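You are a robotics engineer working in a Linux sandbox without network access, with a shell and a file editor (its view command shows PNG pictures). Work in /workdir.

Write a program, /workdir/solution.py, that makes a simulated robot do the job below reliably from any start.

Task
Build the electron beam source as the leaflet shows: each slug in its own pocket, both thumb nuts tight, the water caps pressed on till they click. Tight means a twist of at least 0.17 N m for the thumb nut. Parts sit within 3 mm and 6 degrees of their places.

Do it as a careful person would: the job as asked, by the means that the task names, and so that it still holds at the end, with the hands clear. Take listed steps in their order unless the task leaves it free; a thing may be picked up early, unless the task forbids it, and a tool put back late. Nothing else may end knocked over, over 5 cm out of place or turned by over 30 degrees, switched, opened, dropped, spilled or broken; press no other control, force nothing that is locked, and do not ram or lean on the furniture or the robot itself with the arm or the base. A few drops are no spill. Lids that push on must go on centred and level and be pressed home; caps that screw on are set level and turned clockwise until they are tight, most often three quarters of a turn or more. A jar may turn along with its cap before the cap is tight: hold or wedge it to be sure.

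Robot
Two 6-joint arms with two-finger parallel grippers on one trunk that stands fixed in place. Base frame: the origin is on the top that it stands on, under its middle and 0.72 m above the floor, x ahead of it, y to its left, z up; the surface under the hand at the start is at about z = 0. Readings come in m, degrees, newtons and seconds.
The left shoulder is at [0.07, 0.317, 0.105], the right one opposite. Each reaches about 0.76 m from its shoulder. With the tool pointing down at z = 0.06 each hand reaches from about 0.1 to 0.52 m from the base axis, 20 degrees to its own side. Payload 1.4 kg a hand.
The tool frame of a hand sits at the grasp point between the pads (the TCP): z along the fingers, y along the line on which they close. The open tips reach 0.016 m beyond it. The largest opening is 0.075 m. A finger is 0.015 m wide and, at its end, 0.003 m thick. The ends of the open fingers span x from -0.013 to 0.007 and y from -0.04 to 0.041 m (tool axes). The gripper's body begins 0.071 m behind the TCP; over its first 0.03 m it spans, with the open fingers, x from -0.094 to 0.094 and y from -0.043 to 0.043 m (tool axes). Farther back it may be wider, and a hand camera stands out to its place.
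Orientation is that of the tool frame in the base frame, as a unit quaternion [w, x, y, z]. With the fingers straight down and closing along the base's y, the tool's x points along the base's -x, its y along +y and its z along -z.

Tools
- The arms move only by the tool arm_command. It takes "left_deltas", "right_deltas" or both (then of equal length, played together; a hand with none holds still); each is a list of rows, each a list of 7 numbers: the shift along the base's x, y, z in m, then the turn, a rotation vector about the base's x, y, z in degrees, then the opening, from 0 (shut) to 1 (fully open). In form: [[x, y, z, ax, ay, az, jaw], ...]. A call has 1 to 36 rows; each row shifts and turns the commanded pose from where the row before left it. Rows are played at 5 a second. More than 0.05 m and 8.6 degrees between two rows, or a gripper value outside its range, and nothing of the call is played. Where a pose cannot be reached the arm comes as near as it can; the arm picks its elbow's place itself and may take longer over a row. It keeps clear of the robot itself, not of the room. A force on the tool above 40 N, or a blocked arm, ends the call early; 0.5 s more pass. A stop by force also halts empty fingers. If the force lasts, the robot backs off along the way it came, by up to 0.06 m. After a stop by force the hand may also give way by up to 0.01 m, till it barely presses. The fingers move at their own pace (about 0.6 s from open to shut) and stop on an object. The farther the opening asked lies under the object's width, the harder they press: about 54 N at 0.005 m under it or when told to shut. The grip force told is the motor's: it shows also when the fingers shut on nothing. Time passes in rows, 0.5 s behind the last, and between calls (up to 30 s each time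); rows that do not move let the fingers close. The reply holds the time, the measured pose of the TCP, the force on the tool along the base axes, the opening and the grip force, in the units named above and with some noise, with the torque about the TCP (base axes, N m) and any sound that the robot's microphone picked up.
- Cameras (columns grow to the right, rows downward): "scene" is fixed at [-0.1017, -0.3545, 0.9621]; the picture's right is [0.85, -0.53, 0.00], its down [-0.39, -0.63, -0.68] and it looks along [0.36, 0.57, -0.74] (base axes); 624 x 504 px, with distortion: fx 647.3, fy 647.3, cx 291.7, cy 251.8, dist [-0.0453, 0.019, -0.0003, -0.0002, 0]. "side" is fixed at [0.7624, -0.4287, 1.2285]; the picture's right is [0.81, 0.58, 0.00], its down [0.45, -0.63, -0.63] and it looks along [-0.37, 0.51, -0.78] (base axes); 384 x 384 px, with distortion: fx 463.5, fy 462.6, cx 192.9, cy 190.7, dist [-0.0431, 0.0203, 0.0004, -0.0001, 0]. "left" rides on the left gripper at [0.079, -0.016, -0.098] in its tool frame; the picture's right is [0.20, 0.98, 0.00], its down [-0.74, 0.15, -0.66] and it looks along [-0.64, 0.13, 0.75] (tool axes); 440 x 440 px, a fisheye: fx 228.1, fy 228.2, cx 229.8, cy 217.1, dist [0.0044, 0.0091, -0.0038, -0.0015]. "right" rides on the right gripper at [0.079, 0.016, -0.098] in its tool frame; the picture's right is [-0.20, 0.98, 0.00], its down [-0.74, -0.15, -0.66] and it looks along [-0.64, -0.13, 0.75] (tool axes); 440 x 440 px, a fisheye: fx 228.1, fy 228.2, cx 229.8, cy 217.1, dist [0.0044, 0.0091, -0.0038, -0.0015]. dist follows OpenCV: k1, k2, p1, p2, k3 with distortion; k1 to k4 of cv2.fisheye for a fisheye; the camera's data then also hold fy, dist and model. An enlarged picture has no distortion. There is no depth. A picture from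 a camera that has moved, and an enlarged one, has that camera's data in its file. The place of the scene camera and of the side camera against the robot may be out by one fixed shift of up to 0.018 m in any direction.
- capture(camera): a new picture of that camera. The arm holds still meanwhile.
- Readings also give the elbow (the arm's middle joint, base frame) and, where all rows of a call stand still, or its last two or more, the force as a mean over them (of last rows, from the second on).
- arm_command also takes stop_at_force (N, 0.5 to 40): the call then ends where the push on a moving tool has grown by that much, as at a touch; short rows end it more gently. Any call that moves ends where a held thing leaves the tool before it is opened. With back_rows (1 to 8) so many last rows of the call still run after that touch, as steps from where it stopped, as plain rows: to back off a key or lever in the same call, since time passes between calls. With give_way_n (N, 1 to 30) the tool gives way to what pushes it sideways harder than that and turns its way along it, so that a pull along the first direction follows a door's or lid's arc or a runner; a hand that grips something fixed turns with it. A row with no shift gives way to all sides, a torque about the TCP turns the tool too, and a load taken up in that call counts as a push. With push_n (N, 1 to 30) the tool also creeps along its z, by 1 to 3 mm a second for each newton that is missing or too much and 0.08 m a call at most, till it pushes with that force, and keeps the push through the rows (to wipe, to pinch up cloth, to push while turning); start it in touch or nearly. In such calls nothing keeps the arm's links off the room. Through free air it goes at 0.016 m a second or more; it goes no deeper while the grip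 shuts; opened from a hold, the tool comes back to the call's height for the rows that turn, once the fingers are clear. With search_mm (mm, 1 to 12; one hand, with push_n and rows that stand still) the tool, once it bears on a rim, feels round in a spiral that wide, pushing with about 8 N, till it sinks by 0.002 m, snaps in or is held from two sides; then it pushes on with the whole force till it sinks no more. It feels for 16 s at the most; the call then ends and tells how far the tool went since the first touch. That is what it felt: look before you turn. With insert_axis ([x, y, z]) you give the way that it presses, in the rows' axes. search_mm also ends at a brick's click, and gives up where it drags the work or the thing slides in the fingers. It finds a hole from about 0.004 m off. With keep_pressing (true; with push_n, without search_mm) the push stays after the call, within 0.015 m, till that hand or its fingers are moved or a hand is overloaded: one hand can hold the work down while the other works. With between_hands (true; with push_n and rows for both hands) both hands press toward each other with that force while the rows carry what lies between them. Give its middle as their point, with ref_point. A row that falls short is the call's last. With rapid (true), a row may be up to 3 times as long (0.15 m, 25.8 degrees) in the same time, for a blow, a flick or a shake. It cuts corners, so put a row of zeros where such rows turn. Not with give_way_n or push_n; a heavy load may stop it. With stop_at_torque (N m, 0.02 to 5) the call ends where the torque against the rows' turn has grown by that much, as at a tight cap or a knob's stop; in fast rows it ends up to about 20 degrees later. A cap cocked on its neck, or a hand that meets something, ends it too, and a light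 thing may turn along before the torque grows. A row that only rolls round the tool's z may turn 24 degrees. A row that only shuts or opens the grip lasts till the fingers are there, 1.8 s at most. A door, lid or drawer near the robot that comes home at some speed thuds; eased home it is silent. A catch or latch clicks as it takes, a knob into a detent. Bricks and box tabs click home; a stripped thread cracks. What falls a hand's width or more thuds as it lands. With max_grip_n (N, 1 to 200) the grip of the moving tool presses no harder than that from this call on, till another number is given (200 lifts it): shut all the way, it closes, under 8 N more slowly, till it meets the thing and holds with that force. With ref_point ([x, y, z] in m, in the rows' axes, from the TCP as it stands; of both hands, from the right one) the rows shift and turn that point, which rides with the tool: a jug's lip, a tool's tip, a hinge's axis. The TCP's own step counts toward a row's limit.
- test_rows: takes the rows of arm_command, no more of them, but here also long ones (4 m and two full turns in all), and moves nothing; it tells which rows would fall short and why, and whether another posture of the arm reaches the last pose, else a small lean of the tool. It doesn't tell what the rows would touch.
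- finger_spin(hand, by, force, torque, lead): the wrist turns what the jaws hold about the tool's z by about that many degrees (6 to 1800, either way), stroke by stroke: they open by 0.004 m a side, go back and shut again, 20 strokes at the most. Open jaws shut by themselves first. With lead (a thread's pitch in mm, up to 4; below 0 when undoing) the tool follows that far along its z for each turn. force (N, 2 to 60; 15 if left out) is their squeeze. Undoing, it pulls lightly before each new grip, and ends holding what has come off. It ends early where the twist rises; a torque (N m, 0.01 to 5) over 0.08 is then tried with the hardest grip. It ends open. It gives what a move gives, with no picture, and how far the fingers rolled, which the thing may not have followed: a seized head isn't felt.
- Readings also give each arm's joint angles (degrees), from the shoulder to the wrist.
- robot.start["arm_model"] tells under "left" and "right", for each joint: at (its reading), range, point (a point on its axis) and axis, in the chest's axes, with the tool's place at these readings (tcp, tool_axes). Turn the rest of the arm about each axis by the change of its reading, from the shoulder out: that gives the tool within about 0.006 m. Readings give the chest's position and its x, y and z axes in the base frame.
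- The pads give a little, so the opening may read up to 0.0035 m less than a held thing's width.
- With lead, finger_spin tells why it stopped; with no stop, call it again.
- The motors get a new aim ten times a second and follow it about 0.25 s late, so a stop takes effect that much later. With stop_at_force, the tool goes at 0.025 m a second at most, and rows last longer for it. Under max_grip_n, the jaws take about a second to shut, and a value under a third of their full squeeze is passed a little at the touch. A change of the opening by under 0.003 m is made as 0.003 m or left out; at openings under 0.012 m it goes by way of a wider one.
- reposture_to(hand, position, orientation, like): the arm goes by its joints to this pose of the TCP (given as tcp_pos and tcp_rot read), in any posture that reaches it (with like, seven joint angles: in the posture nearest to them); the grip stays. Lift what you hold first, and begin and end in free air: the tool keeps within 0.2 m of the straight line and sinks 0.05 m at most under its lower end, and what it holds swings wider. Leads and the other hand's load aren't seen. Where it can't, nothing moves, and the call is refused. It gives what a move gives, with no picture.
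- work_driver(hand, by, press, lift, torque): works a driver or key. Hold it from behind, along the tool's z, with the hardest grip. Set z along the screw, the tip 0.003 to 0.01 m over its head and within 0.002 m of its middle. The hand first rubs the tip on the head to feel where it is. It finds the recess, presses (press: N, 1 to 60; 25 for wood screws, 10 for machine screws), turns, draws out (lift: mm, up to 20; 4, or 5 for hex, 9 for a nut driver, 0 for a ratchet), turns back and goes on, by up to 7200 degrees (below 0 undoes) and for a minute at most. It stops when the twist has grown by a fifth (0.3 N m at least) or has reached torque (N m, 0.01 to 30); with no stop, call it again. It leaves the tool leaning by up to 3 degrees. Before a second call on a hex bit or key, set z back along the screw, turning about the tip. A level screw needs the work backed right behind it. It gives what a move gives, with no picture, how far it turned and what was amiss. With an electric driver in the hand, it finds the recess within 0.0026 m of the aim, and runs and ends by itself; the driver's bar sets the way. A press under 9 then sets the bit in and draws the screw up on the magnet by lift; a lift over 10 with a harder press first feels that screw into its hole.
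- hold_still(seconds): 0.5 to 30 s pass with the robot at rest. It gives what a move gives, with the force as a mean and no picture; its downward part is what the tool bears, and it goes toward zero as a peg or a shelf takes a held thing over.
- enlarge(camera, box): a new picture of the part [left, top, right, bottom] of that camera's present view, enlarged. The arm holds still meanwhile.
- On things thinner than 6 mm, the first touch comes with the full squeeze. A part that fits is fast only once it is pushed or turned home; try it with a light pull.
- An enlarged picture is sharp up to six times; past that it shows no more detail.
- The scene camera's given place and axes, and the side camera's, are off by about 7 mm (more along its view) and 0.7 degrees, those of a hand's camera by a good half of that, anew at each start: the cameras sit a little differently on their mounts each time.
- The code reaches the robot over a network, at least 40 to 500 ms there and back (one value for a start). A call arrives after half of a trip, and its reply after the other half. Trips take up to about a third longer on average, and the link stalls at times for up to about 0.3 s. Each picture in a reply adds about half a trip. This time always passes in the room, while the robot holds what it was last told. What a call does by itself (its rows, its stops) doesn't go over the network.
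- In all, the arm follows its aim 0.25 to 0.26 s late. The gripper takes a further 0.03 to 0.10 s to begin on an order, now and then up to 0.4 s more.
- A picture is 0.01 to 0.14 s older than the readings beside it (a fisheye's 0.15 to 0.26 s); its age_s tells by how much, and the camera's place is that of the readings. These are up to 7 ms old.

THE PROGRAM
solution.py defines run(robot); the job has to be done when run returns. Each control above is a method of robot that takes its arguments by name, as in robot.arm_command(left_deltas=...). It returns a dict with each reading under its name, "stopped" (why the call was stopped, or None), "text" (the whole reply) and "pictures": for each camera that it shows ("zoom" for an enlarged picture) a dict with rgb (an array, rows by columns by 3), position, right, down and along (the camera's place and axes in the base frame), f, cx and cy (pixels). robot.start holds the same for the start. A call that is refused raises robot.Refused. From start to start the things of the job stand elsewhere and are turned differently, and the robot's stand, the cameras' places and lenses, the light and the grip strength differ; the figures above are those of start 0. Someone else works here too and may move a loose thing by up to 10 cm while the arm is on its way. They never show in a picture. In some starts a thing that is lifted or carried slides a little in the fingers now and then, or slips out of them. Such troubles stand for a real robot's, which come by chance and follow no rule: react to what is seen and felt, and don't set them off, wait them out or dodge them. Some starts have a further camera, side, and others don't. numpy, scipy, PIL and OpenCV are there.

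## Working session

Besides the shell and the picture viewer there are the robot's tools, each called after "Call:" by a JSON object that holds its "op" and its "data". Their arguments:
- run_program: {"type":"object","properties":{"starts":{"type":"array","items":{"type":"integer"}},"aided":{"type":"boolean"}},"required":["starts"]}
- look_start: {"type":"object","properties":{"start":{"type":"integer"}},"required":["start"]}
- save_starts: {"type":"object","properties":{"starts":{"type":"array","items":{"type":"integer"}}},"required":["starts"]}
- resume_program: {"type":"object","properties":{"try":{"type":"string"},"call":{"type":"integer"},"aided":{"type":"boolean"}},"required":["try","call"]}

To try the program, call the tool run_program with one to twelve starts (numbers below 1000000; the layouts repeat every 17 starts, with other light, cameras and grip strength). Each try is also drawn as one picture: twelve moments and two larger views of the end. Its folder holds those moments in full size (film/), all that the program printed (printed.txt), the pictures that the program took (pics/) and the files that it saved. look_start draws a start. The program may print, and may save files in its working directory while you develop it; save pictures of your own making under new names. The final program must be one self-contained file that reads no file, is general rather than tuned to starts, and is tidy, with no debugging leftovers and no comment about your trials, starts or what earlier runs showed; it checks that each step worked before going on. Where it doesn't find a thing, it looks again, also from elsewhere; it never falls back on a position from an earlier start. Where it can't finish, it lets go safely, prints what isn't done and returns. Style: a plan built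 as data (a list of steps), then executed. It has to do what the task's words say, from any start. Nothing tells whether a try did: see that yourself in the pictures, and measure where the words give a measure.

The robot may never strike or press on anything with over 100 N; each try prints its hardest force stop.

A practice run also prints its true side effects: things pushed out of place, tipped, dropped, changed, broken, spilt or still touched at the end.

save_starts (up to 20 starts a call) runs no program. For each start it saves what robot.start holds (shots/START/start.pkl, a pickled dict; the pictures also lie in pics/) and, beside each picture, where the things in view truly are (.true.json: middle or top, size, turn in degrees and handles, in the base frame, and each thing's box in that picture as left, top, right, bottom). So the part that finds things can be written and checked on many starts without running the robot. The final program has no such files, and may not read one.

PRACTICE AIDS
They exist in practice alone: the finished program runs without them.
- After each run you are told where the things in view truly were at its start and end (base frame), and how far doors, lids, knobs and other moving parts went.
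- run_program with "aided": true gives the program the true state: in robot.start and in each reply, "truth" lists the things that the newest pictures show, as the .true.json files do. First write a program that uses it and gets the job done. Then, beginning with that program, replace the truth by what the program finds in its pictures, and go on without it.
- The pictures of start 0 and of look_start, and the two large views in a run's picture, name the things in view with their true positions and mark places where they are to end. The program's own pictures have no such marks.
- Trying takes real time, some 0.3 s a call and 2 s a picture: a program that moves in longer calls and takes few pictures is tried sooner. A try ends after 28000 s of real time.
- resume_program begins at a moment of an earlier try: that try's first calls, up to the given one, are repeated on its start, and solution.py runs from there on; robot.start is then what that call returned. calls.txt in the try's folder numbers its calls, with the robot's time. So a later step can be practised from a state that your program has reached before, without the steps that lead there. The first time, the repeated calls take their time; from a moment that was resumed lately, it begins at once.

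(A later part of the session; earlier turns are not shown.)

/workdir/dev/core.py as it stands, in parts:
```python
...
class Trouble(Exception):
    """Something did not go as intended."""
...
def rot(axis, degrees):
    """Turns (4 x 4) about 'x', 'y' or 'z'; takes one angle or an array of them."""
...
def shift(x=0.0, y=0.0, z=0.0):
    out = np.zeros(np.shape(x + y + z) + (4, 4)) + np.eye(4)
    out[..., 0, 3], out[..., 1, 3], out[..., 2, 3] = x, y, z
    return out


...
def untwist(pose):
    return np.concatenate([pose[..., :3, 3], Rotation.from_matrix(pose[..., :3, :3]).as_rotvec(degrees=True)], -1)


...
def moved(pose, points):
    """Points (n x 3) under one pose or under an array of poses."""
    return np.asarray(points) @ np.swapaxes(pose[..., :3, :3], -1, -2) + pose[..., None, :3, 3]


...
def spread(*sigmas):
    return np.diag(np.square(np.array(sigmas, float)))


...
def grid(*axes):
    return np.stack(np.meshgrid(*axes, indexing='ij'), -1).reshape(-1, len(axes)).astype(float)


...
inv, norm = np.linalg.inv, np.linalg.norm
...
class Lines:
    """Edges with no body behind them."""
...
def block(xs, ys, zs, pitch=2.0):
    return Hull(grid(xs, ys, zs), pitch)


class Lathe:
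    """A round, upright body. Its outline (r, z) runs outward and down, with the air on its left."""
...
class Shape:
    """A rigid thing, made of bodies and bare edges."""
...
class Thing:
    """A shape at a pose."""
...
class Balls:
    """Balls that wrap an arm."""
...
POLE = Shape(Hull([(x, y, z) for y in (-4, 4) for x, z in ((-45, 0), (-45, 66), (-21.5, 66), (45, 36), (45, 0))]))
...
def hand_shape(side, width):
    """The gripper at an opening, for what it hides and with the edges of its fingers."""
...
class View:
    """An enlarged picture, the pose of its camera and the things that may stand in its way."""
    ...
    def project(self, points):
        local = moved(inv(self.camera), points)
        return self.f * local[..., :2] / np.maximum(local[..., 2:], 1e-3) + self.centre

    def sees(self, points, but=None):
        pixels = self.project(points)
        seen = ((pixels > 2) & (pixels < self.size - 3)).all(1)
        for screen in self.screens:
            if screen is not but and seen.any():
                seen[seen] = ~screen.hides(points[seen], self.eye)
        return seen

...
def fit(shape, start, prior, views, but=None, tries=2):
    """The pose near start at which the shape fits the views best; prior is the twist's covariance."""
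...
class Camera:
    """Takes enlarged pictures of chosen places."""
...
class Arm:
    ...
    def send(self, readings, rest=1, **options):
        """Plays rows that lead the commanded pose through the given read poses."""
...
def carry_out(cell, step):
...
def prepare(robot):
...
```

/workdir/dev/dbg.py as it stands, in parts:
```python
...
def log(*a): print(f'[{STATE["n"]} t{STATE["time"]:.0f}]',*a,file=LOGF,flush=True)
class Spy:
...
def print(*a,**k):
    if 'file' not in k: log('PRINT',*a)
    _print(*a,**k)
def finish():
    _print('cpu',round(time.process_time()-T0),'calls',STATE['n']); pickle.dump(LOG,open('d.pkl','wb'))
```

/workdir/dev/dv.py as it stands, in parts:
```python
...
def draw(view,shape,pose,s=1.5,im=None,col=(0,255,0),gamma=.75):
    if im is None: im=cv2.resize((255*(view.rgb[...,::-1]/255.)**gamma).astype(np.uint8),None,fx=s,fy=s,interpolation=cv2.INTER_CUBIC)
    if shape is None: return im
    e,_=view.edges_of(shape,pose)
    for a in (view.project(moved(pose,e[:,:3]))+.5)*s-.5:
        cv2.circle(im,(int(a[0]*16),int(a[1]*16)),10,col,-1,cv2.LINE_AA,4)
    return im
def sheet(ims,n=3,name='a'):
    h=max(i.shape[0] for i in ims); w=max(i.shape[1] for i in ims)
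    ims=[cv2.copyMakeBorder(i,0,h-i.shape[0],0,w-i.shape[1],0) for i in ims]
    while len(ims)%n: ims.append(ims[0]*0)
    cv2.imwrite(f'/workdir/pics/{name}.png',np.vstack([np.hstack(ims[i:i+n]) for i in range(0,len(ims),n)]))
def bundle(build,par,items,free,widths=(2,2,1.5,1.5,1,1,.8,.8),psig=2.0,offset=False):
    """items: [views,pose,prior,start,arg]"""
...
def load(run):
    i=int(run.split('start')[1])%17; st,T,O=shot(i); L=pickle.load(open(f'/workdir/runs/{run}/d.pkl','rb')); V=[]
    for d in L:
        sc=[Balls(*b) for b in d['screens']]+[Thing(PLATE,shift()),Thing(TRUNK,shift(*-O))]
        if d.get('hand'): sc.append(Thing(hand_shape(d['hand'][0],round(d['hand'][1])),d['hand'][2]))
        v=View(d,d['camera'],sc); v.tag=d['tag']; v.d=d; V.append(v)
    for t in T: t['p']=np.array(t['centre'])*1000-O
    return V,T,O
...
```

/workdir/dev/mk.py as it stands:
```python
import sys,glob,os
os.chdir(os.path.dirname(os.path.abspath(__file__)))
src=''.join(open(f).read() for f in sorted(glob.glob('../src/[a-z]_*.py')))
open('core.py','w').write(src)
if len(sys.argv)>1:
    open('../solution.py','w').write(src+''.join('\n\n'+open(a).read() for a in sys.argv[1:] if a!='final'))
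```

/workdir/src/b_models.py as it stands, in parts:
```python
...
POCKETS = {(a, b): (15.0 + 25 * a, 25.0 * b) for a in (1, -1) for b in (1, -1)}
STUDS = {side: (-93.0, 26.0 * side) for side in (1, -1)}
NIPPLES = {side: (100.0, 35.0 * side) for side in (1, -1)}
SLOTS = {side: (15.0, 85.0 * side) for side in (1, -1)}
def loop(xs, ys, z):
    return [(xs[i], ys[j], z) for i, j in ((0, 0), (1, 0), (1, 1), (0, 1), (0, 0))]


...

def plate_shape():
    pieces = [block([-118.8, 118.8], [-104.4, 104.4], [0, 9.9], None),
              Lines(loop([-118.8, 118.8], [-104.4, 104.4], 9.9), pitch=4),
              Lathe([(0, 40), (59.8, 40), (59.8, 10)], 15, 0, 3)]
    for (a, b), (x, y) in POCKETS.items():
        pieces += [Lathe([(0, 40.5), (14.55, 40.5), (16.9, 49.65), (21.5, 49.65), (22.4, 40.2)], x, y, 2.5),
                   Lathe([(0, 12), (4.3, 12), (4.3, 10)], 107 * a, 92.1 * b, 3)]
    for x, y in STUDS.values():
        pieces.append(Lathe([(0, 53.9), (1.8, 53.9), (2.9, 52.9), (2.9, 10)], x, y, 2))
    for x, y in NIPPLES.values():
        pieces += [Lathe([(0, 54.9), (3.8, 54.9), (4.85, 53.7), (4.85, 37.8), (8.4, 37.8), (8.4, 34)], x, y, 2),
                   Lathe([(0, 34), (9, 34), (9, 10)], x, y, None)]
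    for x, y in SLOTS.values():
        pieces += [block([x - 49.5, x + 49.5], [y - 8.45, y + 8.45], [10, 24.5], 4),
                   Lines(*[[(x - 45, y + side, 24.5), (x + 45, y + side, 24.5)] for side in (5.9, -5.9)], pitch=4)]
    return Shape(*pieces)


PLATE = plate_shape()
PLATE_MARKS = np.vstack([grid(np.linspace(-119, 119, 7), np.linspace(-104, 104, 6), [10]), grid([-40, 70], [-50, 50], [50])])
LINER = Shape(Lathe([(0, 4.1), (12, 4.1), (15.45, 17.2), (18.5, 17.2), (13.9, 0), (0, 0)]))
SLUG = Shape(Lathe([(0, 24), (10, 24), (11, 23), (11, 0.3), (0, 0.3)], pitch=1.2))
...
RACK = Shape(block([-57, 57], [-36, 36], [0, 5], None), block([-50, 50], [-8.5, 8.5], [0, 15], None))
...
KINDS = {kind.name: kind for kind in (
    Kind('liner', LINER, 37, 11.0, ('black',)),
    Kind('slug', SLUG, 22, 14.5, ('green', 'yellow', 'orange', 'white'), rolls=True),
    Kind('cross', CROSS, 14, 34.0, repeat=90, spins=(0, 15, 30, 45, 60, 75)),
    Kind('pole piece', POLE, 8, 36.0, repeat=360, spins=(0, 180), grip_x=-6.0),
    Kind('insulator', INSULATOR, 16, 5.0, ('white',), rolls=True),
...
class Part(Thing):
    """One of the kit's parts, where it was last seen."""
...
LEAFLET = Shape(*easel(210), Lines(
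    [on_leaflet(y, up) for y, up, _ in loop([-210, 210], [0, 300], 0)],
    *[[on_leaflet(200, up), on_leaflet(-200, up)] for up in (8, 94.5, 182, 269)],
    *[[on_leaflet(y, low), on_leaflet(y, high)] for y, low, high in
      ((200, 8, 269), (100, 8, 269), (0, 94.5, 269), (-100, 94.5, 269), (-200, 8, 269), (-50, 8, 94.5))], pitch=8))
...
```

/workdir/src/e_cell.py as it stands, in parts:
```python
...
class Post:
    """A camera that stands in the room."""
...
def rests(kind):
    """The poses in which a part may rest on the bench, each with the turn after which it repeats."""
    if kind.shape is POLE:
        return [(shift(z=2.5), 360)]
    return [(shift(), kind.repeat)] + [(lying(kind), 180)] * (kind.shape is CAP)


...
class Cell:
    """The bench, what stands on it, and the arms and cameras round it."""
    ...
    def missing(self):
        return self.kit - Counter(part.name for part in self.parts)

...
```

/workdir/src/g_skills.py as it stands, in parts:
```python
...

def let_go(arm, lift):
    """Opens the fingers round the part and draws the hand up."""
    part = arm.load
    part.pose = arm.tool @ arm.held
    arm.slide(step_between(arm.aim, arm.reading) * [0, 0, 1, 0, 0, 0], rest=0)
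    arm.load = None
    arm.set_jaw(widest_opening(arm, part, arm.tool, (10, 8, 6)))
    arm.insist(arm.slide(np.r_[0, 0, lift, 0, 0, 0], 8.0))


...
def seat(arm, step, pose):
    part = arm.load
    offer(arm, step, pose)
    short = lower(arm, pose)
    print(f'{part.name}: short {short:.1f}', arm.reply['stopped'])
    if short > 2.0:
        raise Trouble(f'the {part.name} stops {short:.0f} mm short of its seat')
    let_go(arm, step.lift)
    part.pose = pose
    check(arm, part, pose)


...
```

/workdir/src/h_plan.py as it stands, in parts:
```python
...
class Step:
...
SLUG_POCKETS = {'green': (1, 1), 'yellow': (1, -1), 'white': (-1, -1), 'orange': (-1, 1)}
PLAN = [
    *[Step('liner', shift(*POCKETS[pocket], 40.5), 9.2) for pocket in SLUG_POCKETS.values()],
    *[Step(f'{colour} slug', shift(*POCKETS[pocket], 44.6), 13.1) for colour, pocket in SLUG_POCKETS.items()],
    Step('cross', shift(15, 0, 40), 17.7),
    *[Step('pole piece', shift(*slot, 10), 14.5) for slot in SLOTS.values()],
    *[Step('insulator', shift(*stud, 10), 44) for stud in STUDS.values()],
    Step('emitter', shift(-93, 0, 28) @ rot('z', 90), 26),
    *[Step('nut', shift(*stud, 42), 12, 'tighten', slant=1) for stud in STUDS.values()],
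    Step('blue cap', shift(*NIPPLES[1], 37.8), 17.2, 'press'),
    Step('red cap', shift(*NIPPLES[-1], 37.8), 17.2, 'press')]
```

```bash
cd /workdir/dev; cat >> dv.py <<'E'
import core
def loadfits(run):
    L=pickle.load(open(f'/workdir/runs/{run}/d.pkl','rb'))
    for d in L:
        sc=[Balls(*s[1:]) if s[0]=='balls' else Thing(hand_shape(d['arm']['side'],round(d['arm']['width'])) if s[0]=='hand' else getattr(core,s[0]),s[1]) for s in d['screens']]
        d['get']=lambda d=d,sc=sc: View({**d,'rgb':cv2.imdecode(d['jpg'],1)},d['camera'],sc)
    return L
def showfits(ds,n=4,size=380,name='a'):
    ims=[]
    for d in ds:
        v=d['get'](); im=draw(v,getattr(core,d['shape'],None),d['pose'],size/v.size[0]); cv2.putText(im,f"{d['n']} {d['who']} {d['score']:.2f}",(4,14),0,.5,(0,0,255),1); ims.append(im)
    sheet(ims,n,name)
E
cat > sf.py <<'E'
from dv import *
L=loadfits(sys.argv[1]); a,b=int(sys.argv[2]),int(sys.argv[3]); showfits([d for d in L if a<=d['n']<=b and (len(sys.argv)<5 or d['who'] in sys.argv[4:] or d['shape'] in sys.argv[4:])][:16])
E
python sf.py 010_start1 325 400
```

```text
(no output)
```

View /workdir/pics/a.png

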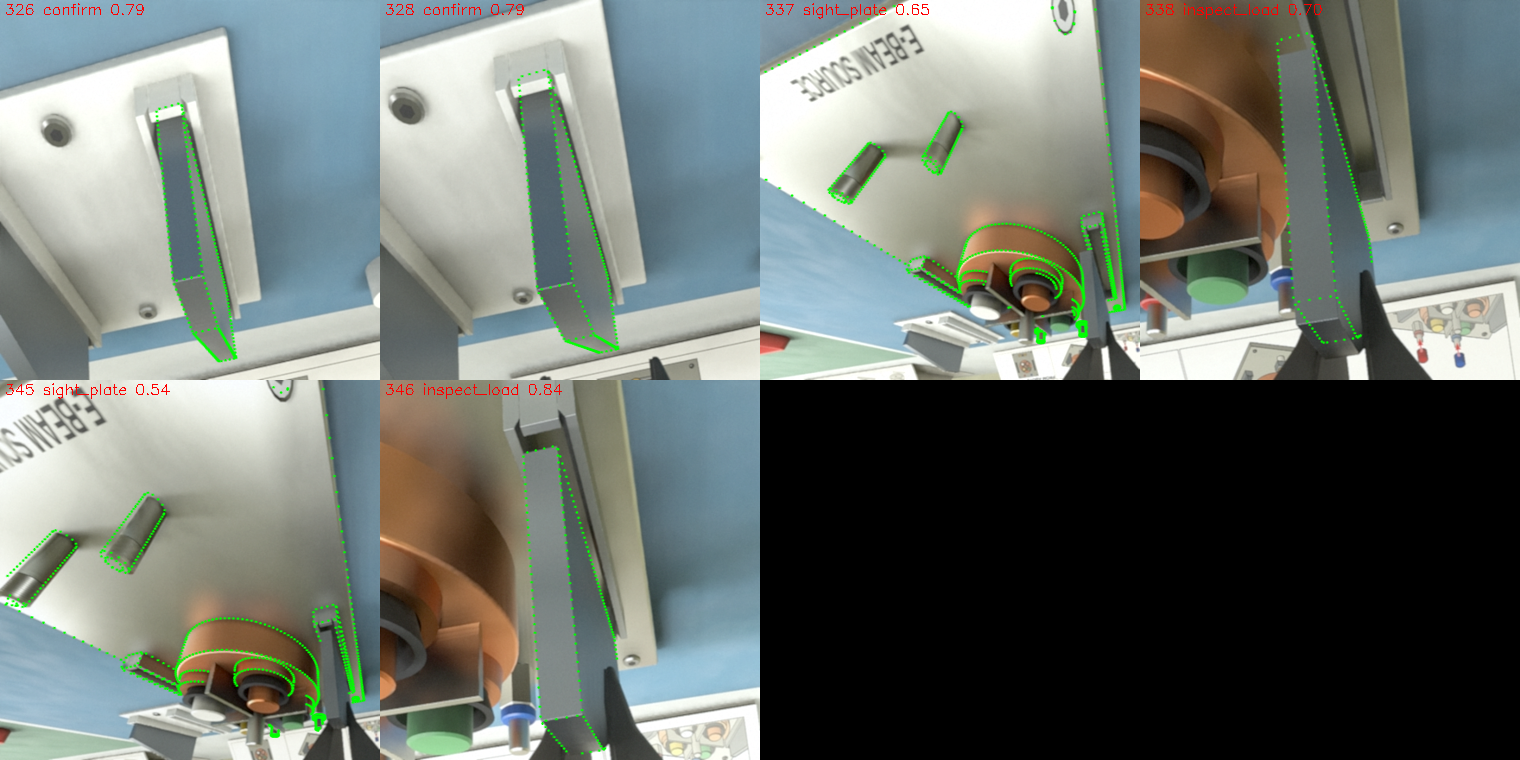

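```bash
cd /workdir/dev; python - <<'E'
from dv import *
L=loadfits('010_start1')
for d in L[-3:]: print(d['n'],[ (t['centre'],t['yaw'],t['tilt']) for t in d['truth'] if t['name']=='pole piece'] if isinstance(d['truth'],list) else d['truth'])
ims=[]
for d in L:
    if d['shape']=='PLATE' and d['arm']:
        v=d['get'](); v.camera=inv(d['pose'])@v.camera
        for P in [(-32,85,20),(62,85,20),(-32,-85,20),(62,-85,20)]:
            P=np.array([P],float); sc=v.f/norm(P-v.eye)
            if v.sees(P+grid([-6,6],[-8,8],[8])).all(): ims.append((sc,cv2.getRectSubPix(draw(v,None,None,9/sc),(360,360),tuple(map(float,v.project(P)[0]*9/sc)))))
ims.sort(key=lambda a:-a[0]); print([round(a[0],1) for a in ims[:8]])
d=L[-1]
sheet([a[1] for a in ims[:7]]+[draw(d['get'](),None,None,2)[:360,200:560]],4)
E
```

```text
338 [([0.352, 0.104, 0.088], -90.0, 1), ([0.455, -0.225, 0.038], 90.0, 0)]
345 [([0.358, 0.11, 0.064], -90.0, 1), ([0.455, -0.225, 0.038], 90.0, 0)]
346 [([0.358, 0.11, 0.064], -90.0, 1), ([0.455, -0.225, 0.038], 90.0, 0)]
[np.float64(1.9), np.float64(1.8), np.float64(1.8), np.float64(1.8), np.float64(1.8), np.float64(1.7), np.float64(1.7), np.float64(1.7)]
```

View /workdir/pics/a.png

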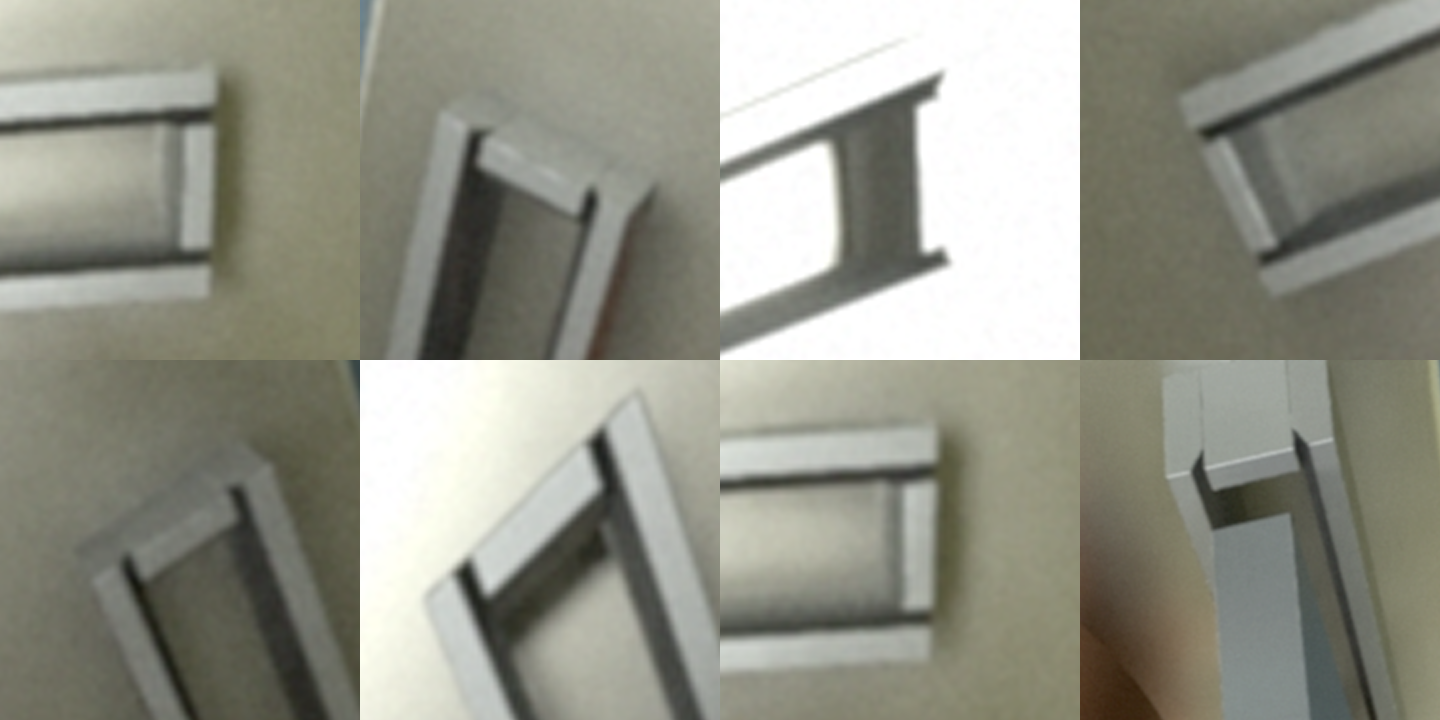

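```bash
cd /workdir; python - <<'E'
p='src/b_models.py'; s=open(p).read()
a=s.index("def plate_shape"); b=s.index("LINER = ")
s=s[:a]+'''def plate_shape():
    pieces = [block([-118.8, 118.8], [-104.4, 104.4], [0, 11.9], None),
              Lines(loop([-118.8, 118.8], [-104.4, 104.4], 11.9), pitch=4),
              Lathe([(0, 42), (59.8, 42), (59.8, 12)], 15, 0, 3)]
    for (a, b), (x, y) in POCKETS.items():
        pieces += [Lathe([(0, 42.5), (14.55, 42.5), (16.9, 51.65), (21.5, 51.65), (22.4, 42.2)], x, y, 2.5),
                   Lathe([(0, 14), (4.3, 14), (4.3, 12)], 107 * a, 92.1 * b, 3)]
    for x, y in STUDS.values():
        pieces.append(Lathe([(0, 55.9), (1.8, 55.9), (2.9, 54.9), (2.9, 12)], x, y, 2))
    for x, y in NIPPLES.values():
        pieces += [Lathe([(0, 56.9), (3.8, 56.9), (4.85, 55.7), (4.85, 39.8), (8.4, 39.8), (8.4, 36)], x, y, 2),
                   Lathe([(0, 36), (9, 36), (9, 12)], x, y, None)]
    for x, y in SLOTS.values():
        pieces += [block([x - 49.5, x + 49.5], [y - 8.45, y + 8.45], [12, 26.5], 4),
                   Lines(*[[(x - 45, y + side, 26.5), (x + 45, y + side, 26.5)] for side in (5.9, -5.9)], pitch=4)]
    return Shape(*pieces)


PLATE = plate_shape()
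PLATE_MARKS = np.vstack([grid(np.linspace(-119, 119, 7), np.linspace(-104, 104, 6), [12]), grid([-40, 70], [-50, 50], [52])])
'''+s[b:]
open(p,'w').write(s)
p='src/h_plan.py'; s=open(p).read()
a=s.index("PLAN = [")
s=s[:a]+'''PLAN = [
    *[Step('liner', shift(*POCKETS[pocket], 43.1), 8.6) for pocket in SLUG_POCKETS.values()],
    *[Step(f'{colour} slug', shift(*POCKETS[pocket], 47), 13.3) for colour, pocket in SLUG_POCKETS.items()],
    Step('cross', shift(15, 0, 42), 18.3),
    *[Step('pole piece', shift(*slot, 12), 14.5) for slot in SLOTS.values()],
    *[Step('insulator', shift(*stud, 12), 44) for stud in STUDS.values()],
    Step('emitter', shift(-93, 0, 30) @ rot('z', 90), 26),
    *[Step('nut', shift(*stud, 44), 12, 'tighten', slant=1) for stud in STUDS.values()],
    Step('blue cap', shift(*NIPPLES[1], 39.8), 17.2, 'press'),
    Step('red cap', shift(*NIPPLES[-1], 39.8), 17.2, 'press')]


'''
open(p,'w').write(s)
p='src/g_skills.py'; s=open(p).read()
s=s.replace('''    if short > 2.0:
        raise Trouble(f'the {part.name} stops''','''    if short > 2.0:
        short = feel_in(arm, pose)
        print(f'{part.name}: felt {short:.1f}', arm.reply['stopped'])
    if short > 2.0:
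        raise Trouble(f'the {part.name} stops''')
s=s.replace('''def let_go(''','''def feel_in(arm, pose, force=10.0):
    """Feels round for the hole with a part that bears on a rim, and pushes it in."""
    arm.send([], 5, push_n=force, search_mm=4, insert_axis=[0, 0, -1])
    return (arm.tool @ arm.held)[2, 3] - pose[2, 3]


def let_go(''')
open(p,'w').write(s)
p='src/e_cell.py'; s=open(p).read()
s=s.replace("return [(shift(z=2.5), 360)]","return [(shift(z=4), 360)]")
open(p,'w').write(s)
E
cat >> dev/dbg.py <<'E'
def save_state(cell,tag):
    A=[{k:v for k,v in vars(a).items() if k not in('cell','robot','camera','load','reply')}|{'load':cell.parts.index(a.load) if a.load else None,'reply':{k:v for k,v in a.reply.items() if k!='pictures'}} for a in cell.arms]
    S=dict(arms=A,stand=cell.stand,posts=[(p.camera.name,p.lens) for p in cell.posts],racks=[r.pose for r in cell.racks],leaflet=cell.leaflet.pose,parts=[(p.kind.name,p.pose,p.name,p.seated,p.ends_known) for p in cell.parts],n=STATE['n'],start=STATE['start'])
    pickle.dump(S,open(f'state_{STATE["n"]}.pkl','wb')); log('STATE',tag,STATE['n'])
def load_state(robot,path):
    S=pickle.load(open(path,'rb')); r=Spy(robot); r.start=STATE['start']=S['start']; STATE['n']=S['n']; cell=Cell(r,[s.part for s in PLAN])
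    cell.stand=S['stand']; cell.posts=[Post(cell,Camera(r,n),l) for n,l in S['posts']]; cell.racks=[Thing(RACK,p) for p in S['racks']]; cell.leaflet=Thing(LEAFLET,S['leaflet']); cell.surveyed=True
    for k,pose,name,seated,known in S['parts']:
        p=Part(KINDS[k],pose,name.split()[0]); p.seated,p.ends_known=seated,known; cell.parts.append(p)
    for a,d in zip(cell.arms,S['arms']):
        vars(a).update(d); a.load=None if d['load'] is None else cell.parts[d['load']]
    return cell
def begin(robot):
    STATE['start']={k:v for k,v in robot.start.items() if k!='truth'}; cell=prepare(Spy(robot)); print('missing',dict(cell.missing()),'leaflet',untwist(cell.leaflet.pose)); return cell
def tr(name): return [(t['centre'],t['yaw'],t['tilt']) for t in STATE['truth'] or [] if name in t['name']]
E
cat > dev/x2.py <<'E'
def run(robot):
    try:
        cell=begin(robot)
        for k in range(9,14): save_state(cell,k); carry_out(cell,PLAN[k])
        save_state(cell,14)
    except Trouble as e: print('gave up',e)
    finally: finish()
E
cd dev; python mk.py dbg.py x2.py
```

```text
(no output)
```

Call:
{"op": "run_program", "data": {"starts": [1,5], "aided": true}}

```text
start 1: the program ran to its end; ended at 334 s after 205 calls; force stops 0; side effects: none; picture: runs/011_start1/film.png
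truly, at the start (base frame, m): crucible liner middle [0.205, -0.057, 0.009], turned 11.0 degrees; copper slug middle [0.407, 0.22, 0.012], turned -86.0 degrees; crucible liner middle [0.486, 0.183, 0.009], turned -22.0 degrees; alumina slug middle [0.199, 0.092, 0.012], turned -80.0 degrees; crucible liner middle [0.269, 0.307, 0.009], turned 16.0 degrees; nitride slug middle [0.34, 0.169, 0.012], turned -175.0 degrees; crucible liner middle [0.265, 0.385, 0.009], turned 85.0 degrees; chromia slug middle [0.45, 0.364, 0.012], turned 158.0 degrees; divider cross middle [0.163, 0.187, 0.026], turned 0.0 degrees; pole piece middle [0.455, -0.155, 0.038], turned -90.0 degrees; pole piece middle [0.455, -0.225, 0.038], turned 90.0 degrees; ceramic insulator middle [0.511, -0.075, 0.009], turned 150.0 degrees; ceramic insulator middle [0.196, -0.16, 0.009], turned -77.0 degrees; emitter block middle [0.534, -0.334, 0.007], turned -166.0 degrees; thumb nut middle [0.274, -0.243, 0.007], turned -67.0 degrees; thumb nut middle [0.218, -0.108, 0.007], turned 94.0 degrees
truly, at the end (base frame, m): crucible liner middle [0.205, -0.057, 0.009], turned 11.0 degrees; copper slug middle [0.407, 0.22, 0.012], turned -86.0 degrees; crucible liner middle [0.486, 0.183, 0.009], turned -22.0 degrees; alumina slug middle [0.199, 0.092, 0.012], turned -80.0 degrees; crucible liner middle [0.269, 0.307, 0.009], turned 16.0 degrees; nitride slug middle [0.34, 0.169, 0.012], turned -175.0 degrees; crucible liner middle [0.265, 0.385, 0.009], turned 85.0 degrees; chromia slug middle [0.45, 0.364, 0.012], turned 158.0 degrees; divider cross middle [0.163, 0.187, 0.026], turned 0.0 degrees; pole piece middle [0.36, 0.11, 0.045], turned -90.0 degrees; pole piece middle [0.36, -0.06, 0.045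], turned -90.0 degrees; ceramic insulator middle [0.252, -0.001, 0.021], turned -165.0 degrees; ceramic insulator middle [0.252, 0.051, 0.021], turned -78.0 degrees; emitter block middle [0.534, -0.334, 0.007], turned -166.0 degrees; thumb nut middle [0.274, -0.243, 0.007], turned -67.0 degrees; thumb nut middle [0.218, -0.108, 0.007], turned 94.0 degrees
missing {} leaflet [224.2 -42.1   0.    0.    0.    3.4]
pole piece: short 0.3 None
  check [ 0.2 -0.5 -0.2 -0.  -0.1 -0.1] 0.88 0.71
pole piece: the pole piece has been moved
pole piece: short -0.4 None
  check [-0.5  0.3  0.7  0.1  0.   0.1] 0.8 0.64
insulator: the insulator was not where it had been
insulator: short 1.3 stopped in row 15 (right hand): the force on the tool changed by as much as was asked; the commanded pose now lies on the row's line, as far along as the tool got
  check [-0.9  0.2  2.1 -0.1 -0.3  0. ] 0.93 0.88
insulator: short 1.6 stopped in row 15 (right hand): the force on the tool changed by as much as was asked; the commanded pose now lies on the row's line, as far along as the tool got
  check [-0.2  0.1  1.2  0.  -0.3  0. ] 0.86 0.86
emitter: no way is found to bring the emitter to its place
emitter: no way is found to bring the emitter to its place
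emitter: no way is found to bring the emitter to its place
emitter: no way is found to bring the emitter to its place
emitter: no way is found to bring the emitter to its place
emitter: no way is found to bring the emitter to its place
emitter: no way is found to bring the emitter to its place
emitter: no way is found to bring the emitter to its place
gave up too many tries
cpu 32 calls 205

start 5: the program ran to its end; ended at 468 s after 225 calls; force stops 0; side effects: none; picture: runs/011_start5/film.png
truly, at the start (base frame, m): crucible liner middle [0.195, 0.189, 0.009], turned 102.0 degrees; copper slug middle [0.195, 0.032, 0.012], turned -55.0 degrees; crucible liner middle [0.385, 0.33, 0.009], turned -67.0 degrees; alumina slug middle [0.517, 0.168, 0.012], turned -144.0 degrees; crucible liner middle [0.27, 0.141, 0.009], turned 177.0 degrees; nitride slug middle [0.419, 0.267, 0.012], turned -65.0 degrees; crucible liner middle [0.134, 0.194, 0.009], turned 73.0 degrees; chromia slug middle [0.508, 0.331, 0.012], turned 66.0 degrees; divider cross middle [0.418, 0.172, 0.026], turned -169.0 degrees; pole piece middle [0.455, -0.205, 0.038], turned -90.0 degrees; pole piece middle [0.455, -0.275, 0.038], turned 90.0 degrees; ceramic insulator middle [0.271, -0.381, 0.009], turned -60.0 degrees; ceramic insulator middle [0.412, -0.149, 0.009], turned 12.0 degrees; emitter block middle [0.396, -0.393, 0.007], turned 94.0 degrees; thumb nut middle [0.266, -0.302, 0.007], turned -36.0 degrees; thumb nut middle [0.196, -0.291, 0.007], turned 99.0 degrees
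truly, at the end (base frame, m): crucible liner middle [0.195, 0.189, 0.009], turned 102.0 degrees; copper slug middle [0.195, 0.032, 0.012], turned -55.0 degrees; crucible liner middle [0.385, 0.33, 0.009], turned -67.0 degrees; alumina slug middle [0.517, 0.168, 0.012], turned -144.0 degrees; crucible liner middle [0.27, 0.141, 0.009], turned 177.0 degrees; nitride slug middle [0.419, 0.267, 0.012], turned -65.0 degrees; crucible liner middle [0.134, 0.194, 0.009], turned 73.0 degrees; chromia slug middle [0.508, 0.331, 0.012], turned 66.0 degrees; divider cross middle [0.418, 0.172, 0.026], turned -169.0 degrees; pole piece middle [0.36, 0.06, 0.045], turned -90.0 degrees; pole piece middle [0.421, -0.269, 0.022], turned 90.0 degrees; ceramic insulator middle [0.271, -0.381, 0.009], turned -60.0 degrees; ceramic insulator middle [0.412, -0.149, 0.009], turned 12.0 degrees; emitter block middle [0.396, -0.393, 0.007], turned 94.0 degrees; thumb nut middle [0.266, -0.302, 0.007], turned -36.0 degrees; thumb nut middle [0.196, -0.291, 0.007], turned 99.0 degrees
missing {'blue cap': 1} leaflet [ 226.8 -113.5    0.     0.     0.    -3.1]
pole piece: short 0.8 stopped in row 8 (right hand): the force on the tool changed by as much as was asked; the commanded pose now lies on the row's line, as far along as the tool got
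  check [ 0.3 -0.4 -0.2  0.1 -0.  -0. ] 0.91 0.71
pole piece: the right arm was stopped: stopped in row 6 (right hand): the held thing left the tool; the commanded pose is now the measured one
gave up the right arm was stopped: stopped in row 6 (right hand): the held thing left the tool; the commanded pose is now the measured one
cpu 46 calls 225
```

```bash
cd /workdir/runs/; grep -v "sight_plate" 011_start1/log.txt | sed -n '/STATE 10/,$p' | cut -c1-190 | head -50; echo; sed -n '/STATE 10/,$p' 011_start5/log.txt | cut -c1-250; grep -c detect 011_start5/log.txt; grep "detect CAP" 011_start5/log.txt
```

```text
[88 t149] STATE 10 88
[88 t149] LEG pole piece right cost 39 hold 10 from [ 101.8 -252.8   -3.3] to [-235. -100.    0.] j [ 10.  28.  85.  55.  -1. -10.] [ 84.  -8. 127.  60.  11.  96.]
[90 t157]  fit confirm POLE 0.84 sh1.00 [10.3  0.6  2.6  0.7 -1.   0.7] at [ 112.1 -252.2   -0.7]
[90 t157] PRINT pole piece: the pole piece has been moved
[90 t157] LEG pole piece right cost 39 hold 10 from [ 112.1 -252.2   -0.7] to [-235. -100.    0.] j [10. 29. 83. 55. -1. -9.] [ 84.  -8. 127.  60.  10.  96.]
[92 t162]  fit confirm POLE 0.81 sh1.00 [-1.6 -0.8  2.5 -0.2  0.3 -0.2] at [ 110.5 -253.     1.8]
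[94 t164]  fit confirm POLE 0.81 sh1.00 [ 0.2  1.2  0.2 -0.  -0.5  0.2] at [ 110.8 -251.8    2. ]
[101 t180]  fit inspect_load POLE 0.86 sh0.59 [-1.9  0.3 -1.9 -0.1  3.6  0.4] at [-236.2 -100.2   52.1]
[105 t186] STOP arm_command stopped in row 2 (right hand): the force on the tool changed by as much as was asked; the commanded pose now lies on the row's line, as far along as the tool got
[109 t191]  fit confirm POLE 0.74 sh0.93 [-0.8  1.7 -1.   3.3 -0.6 -1.3] at [-235.8  -98.3   -1. ]
[109 t191] LEG pole piece right cost 22 hold 0 from [-235.8  -98.3   -1. ] to [ 15. -85.  12.] j [ 70.  -8. 129.  54.   1. -71.] [ 36.  31.  78.  68.   1. -36.]
[111 t199]  fit confirm POLE 0.78 sh1.00 [ 3.6 -5.7  1.9 -2.7  0.4  1.2] at [-232.2 -104.     0.9]
[113 t201]  fit confirm POLE 0.80 sh1.00 [ 0.2 -0.3  0.4 -0.1  0.   0. ] at [-232.  -104.3    1.2]
[119 t212]  fit inspect_load POLE 0.89 sh0.62 [-1.4 -0.5  0.6  0.4  0.4 -0. ] at [ 19.5 -83.7  54.9]
[125 t218]  fit inspect_load POLE 0.79 sh0.62 [-0.3  0.2  1.  -0.1  0.1  0.1] at [ 15.3 -85.1  31.4]
[128 t224] PRINT pole piece: short -0.4 None
[133 t229]  fit check POLE 0.80 sh0.64 [-0.5  0.3  0.7  0.1  0.   0.1] at [ 14.5 -84.7  12.7]
[133 t229] PRINT   check [-0.5  0.3  0.7  0.1  0.   0.1] 0.8 0.64
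[133 t229] STATE 11 133
[133 t229] LEG insulator right cost 16 hold 0 from [-148.6 -184.5    1.1] to [-93.  26.  12.] j [ 48.  -3. 132.  49.   1.   6.] [ 57.  34.  80.  63.   1. -56.]
[135 t234]  fit confirm INSULATOR 0.04 sh1.00 [-0.1  4.3  0.2 -0.1 -0.2  0. ] at [-148.6 -180.2    1.2]
[139 t234]  fit detect INSULATOR 0.91 sh1.00 [-0.5 -0.  -0.4 -0.   0.7  2.2] at [ -57.8 -166.2   -0.1]
[139 t234] PRINT insulator: the insulator was not where it had been
[139 t234] LEG insulator right cost 17 hold 0 from [ -57.8 -166.2   -0.1] to [-93.  26.  12.] j [ 31.  13. 114.  51.   1. -29.] [ 57.  34.  80.  63.   1. -57.]
[141 t241]  fit confirm INSULATOR 0.86 sh1.00 [ 1.6 -1.1  1.8  0.  -0.8 -0.2] at [ -56.2 -167.2    1.8]
[143 t244]  fit confirm INSULATOR 0.93 sh1.00 [ 0.1  1.  -0.1  0.2 -0.1 -0. ] at [ -56.2 -166.2    1.6]
[150 t256]  fit inspect_load INSULATOR 0.88 sh0.61 [-0.6 -0.4  0.   0.4  0.5 -0. ] at [-92.2  25.9  70.8]
[158 t264]  fit inspect_load INSULATOR 0.89 sh0.61 [ 0.2 -0.1 -0.3 -0.1  0.   0. ] at [-93.   25.1  58.7]
[165 t277] STOP arm_command stopped in row 15 (right hand): the force on the tool changed by as much as was asked; the commanded pose now lies on the row's line, as far along as the tool got
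[165 t277] PRINT insulator: short 1.3 stopped in row 15 (right hand): the force on the tool changed by as much as was asked; the commanded pose now lies on the row's line, as far along as th
[170 t282]  fit check INSULATOR 0.93 sh0.88 [-0.9  0.2  2.1 -0.1 -0.3  0. ] at [-93.9  26.2  14.1]
[170 t282] PRINT   check [-0.9  0.2  2.1 -0.1 -0.3  0. ] 0.93 0.88
[170 t282] STATE 12 170
[170 t282] LEG insulator right cost 21 hold 20 from [ 166.  -100.4    0.7] to [-93. -26.  12.] j [27. 44. 66. 48. -2. -9.] [ 58.  11. 113.  34.   2.   2.]
[172 t288]  fit confirm INSULATOR 0.90 sh1.00 [ 0.1 -2.4 -3.3 -0.4 -0.6  0.9] at [ 166.1 -102.8   -2.6]
[174 t290]  fit confirm INSULATOR 0.94 sh1.00 [ 0.6  0.2  0.7  0.1 -0.1 -2.6] at [ 166.7 -102.7   -1.9]
[185 t307]  fit inspect_load INSULATOR 0.92 sh0.68 [-0.2 -1.4 -0.8 -0.5  0.2  0.1] at [-92.9 -30.2  67.5]
[193 t315]  fit inspect_load INSULATOR 0.91 sh0.68 [-0.1 -0.   0.1  0.1  0.1 -0.1] at [-93.1 -25.8  59.2]
[200 t328] STOP arm_command stopped in row 15 (right hand): the force on the tool changed by as much as was asked; the commanded pose now lies on the row's line, as far along as the tool got
[200 t328] PRINT insulator: short 1.6 stopped in row 15 (right hand): the force on the tool changed by as much as was asked; the commanded pose now lies on the row's line, as far along as th
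[205 t333]  fit check INSULATOR 0.86 sh0.86 [-0.2 -0.1  1.2  0.3 -0.1  0. ] at [-93.2 -26.1  13.2]
[205 t333] PRINT   check [-0.2  0.1  1.2  0.  -0.3  0. ] 0.86 0.86
[205 t333] STATE 13 205
[205 t333] PRINT emitter: no way is found to bring the emitter to its place
[205 t333] PRINT emitter: no way is found to bring the emitter to its place
[205 t333] PRINT emitter: no way is found to bring the emitter to its place
[205 t333] PRINT emitter: no way is found to bring the emitter to its place
[205 t333] PRINT emitter: no way is found to bring the emitter to its place
[205 t333] PRINT emitter: no way is found to bring the emitter to its place
[205 t333] PRINT emitter: no way is found to bring the emitter to its place

[212 t446] STATE 10 212
[212 t446] LEG pole piece right cost 36 hold 0 from [  97.3 -254.4   -5.9] to [-220.  -85.    0.] j [ 3. 35. 76. 66. -1. -5.] [ 90. -16. 134.  59.  -0.  89.]
[214 t453]  fit confirm POLE 0.64 sh1.00 [ 1.3  4.6 -0.2  0.9 -0.5  0.6] at [  98.7 -249.8   -6.1]
[216 t455]  fit confirm POLE 0.66 sh1.00 [2.4 2.1 0.9 1.7 0.3 0.3] at [ 101.  -247.7   -5.2]
[225 t468] STOP arm_command stopped in row 6 (right hand): the held thing left the tool; the commanded pose is now the measured one
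[225 t468] PRINT pole piece: the right arm was stopped: stopped in row 6 (right hand): the held thing left the tool; the commanded pose is now the measured one
[225 t468] PRINT gave up the right arm was stopped: stopped in row 6 (right hand): the held thing left the tool; the commanded pose is now the measured one
29
[45 t76]  fit detect CAP 0.59 sh1.00 [ 4.7 -2.1  3.7 -1.7  0.1  0.5] at [-89.4 319.1  14.6]
[50 t76]  fit detect CAP 0.86 sh1.00 [ 4.1 -0.3  3.1  0.  -0.4  0.1] at [-143.9   -5.5   12. ]
[57 t76]  fit detect CAP 0.59 sh1.00 [ 4.6 -2.1  3.8 -1.9  0.2  0.8] at [-89.4 319.1  14.6]
[65 t99]  fit detect CAP 0.61 sh1.00 [-0.4 -0.3  2.   0.1  0.1 -0.2] at [  82.4 -154.7   14. ]
[68 t99]  fit detect CAP 0.58 sh1.00 [ 4.7 -2.1  3.8 -1.8  0.2  0.6] at [-89.5 319.2  14.6]
[101 t194]  fit detect CAP 0.62 sh1.00 [-2.1 -2.5  3.3  0.1  0.1  0. ] at [  80.3 -155.9   14.9]
[111 t218]  fit detect CAP 0.58 sh1.00 [ 4.6 -2.   3.6 -2.   0.2  1.3] at [-89.  318.9  14.9]
[119 t246]  fit detect CAP 0.67 sh0.61 [-0.1 -0.1  0.  -0.   0.5 -0.1] at [-137.2 -318.6    8.5]
```

View /workdir/runs/011_start5/film.png

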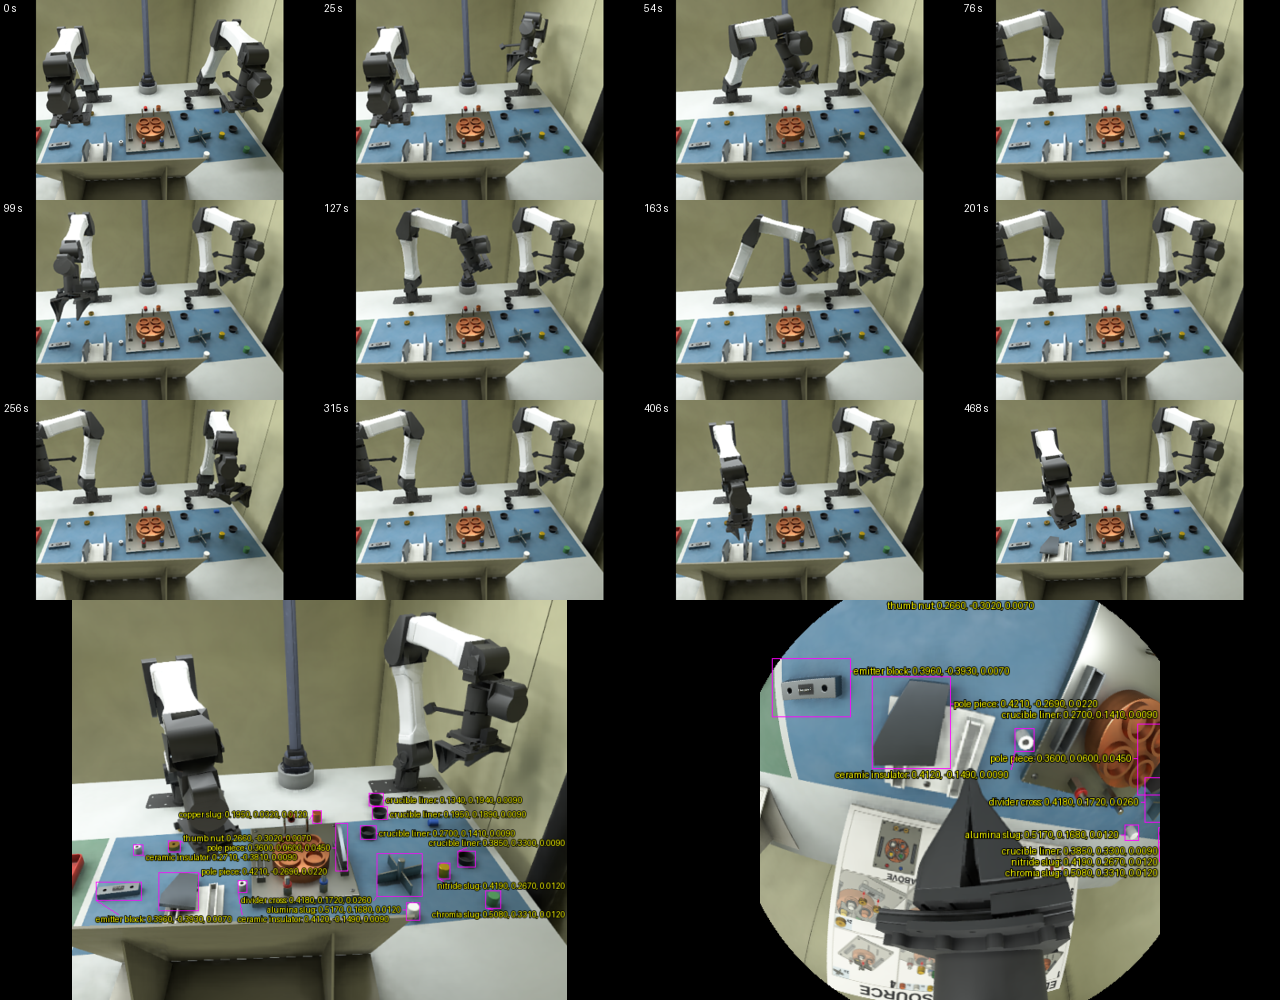

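```bash
cd /workdir/dev; tail -4 ../runs/011_start5/calls.txt | cut -c1-300; cat > t8.py <<'E'
from dv import *
def build(g,a=None):
    g=type('g',(),g); P=[block([-g.a,g.a],[-g.b,g.b],[0,g.t],4.03)]
    for y in(-35,35): P+=[block([-g.l,g.l],[y-g.w,y+g.w],[g.t,g.h],3.03)]
    for x in(-1,1): P+=[Lathe([(0,g.t+2),(4.3,g.t+2),(4.3,g.t)],x*g.s,0,2.03)]
    return Shape(*P)
par=dict(a=57,b=55,t=5,l=49.5,w=8.4,h=17,s=45); items=[]
P0=shift(110,-215)
for r in ['008_start0','008_start11','008_start1','008_start5']:
    V,T,O=load(r)
    for v in V:
        v.camera=shift(z=2)@v.camera
        if v.tag in('tile','plate') and v.sees(moved(P0,grid([-50,0,50],[-50,0,50],[20]))).mean()>.7 and v.f/norm(v.eye-P0[:3,3])>1.2:
            v.screens+=[Thing(POLE,shift(110,-180,5)),Thing(POLE,shift(110,-250,5)@rot('z',180))]
            f=fit(build(par),P0,spread(2,2,.5,.3,.3,.3),[v]); items.append([[v],f.pose,spread(2,2,.5,.3,.3,.3),P0,0])
par=bundle(build,par,items,list(par),widths=(3,3,2,2,2,1.5,1.5,1,1))
print(np.mean([untwist(i[1]) for i in items],0))
ims=[]
for it in items[:8]:
    v=it[0][0]; sc=v.f/norm(v.eye-P0[:3,3]); z=2.3/sc; ims.append(cv2.getRectSubPix(draw(v,build(par),it[1],z),(380,380),tuple(map(float,v.project(P0[None,:3,3]+[0,0,20])[0]*z))))
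sheet(ims,4)
E
python t8.py
```

```text
222 463.1 s arm_command
223 464.4 s arm_command
224 466.3 s arm_command
225 468.1 s arm_command
score 0.556 off [-0. -0.] a=55.71(0.12) b=54.98(0.05) t=3.38(0.16) l=49.87(0.13) w=8.26(0.04) h=14.89(0.19) s=44.89(0.13)
[ 108.79 -215.03    0.32   -0.3    -0.33    0.04]
```

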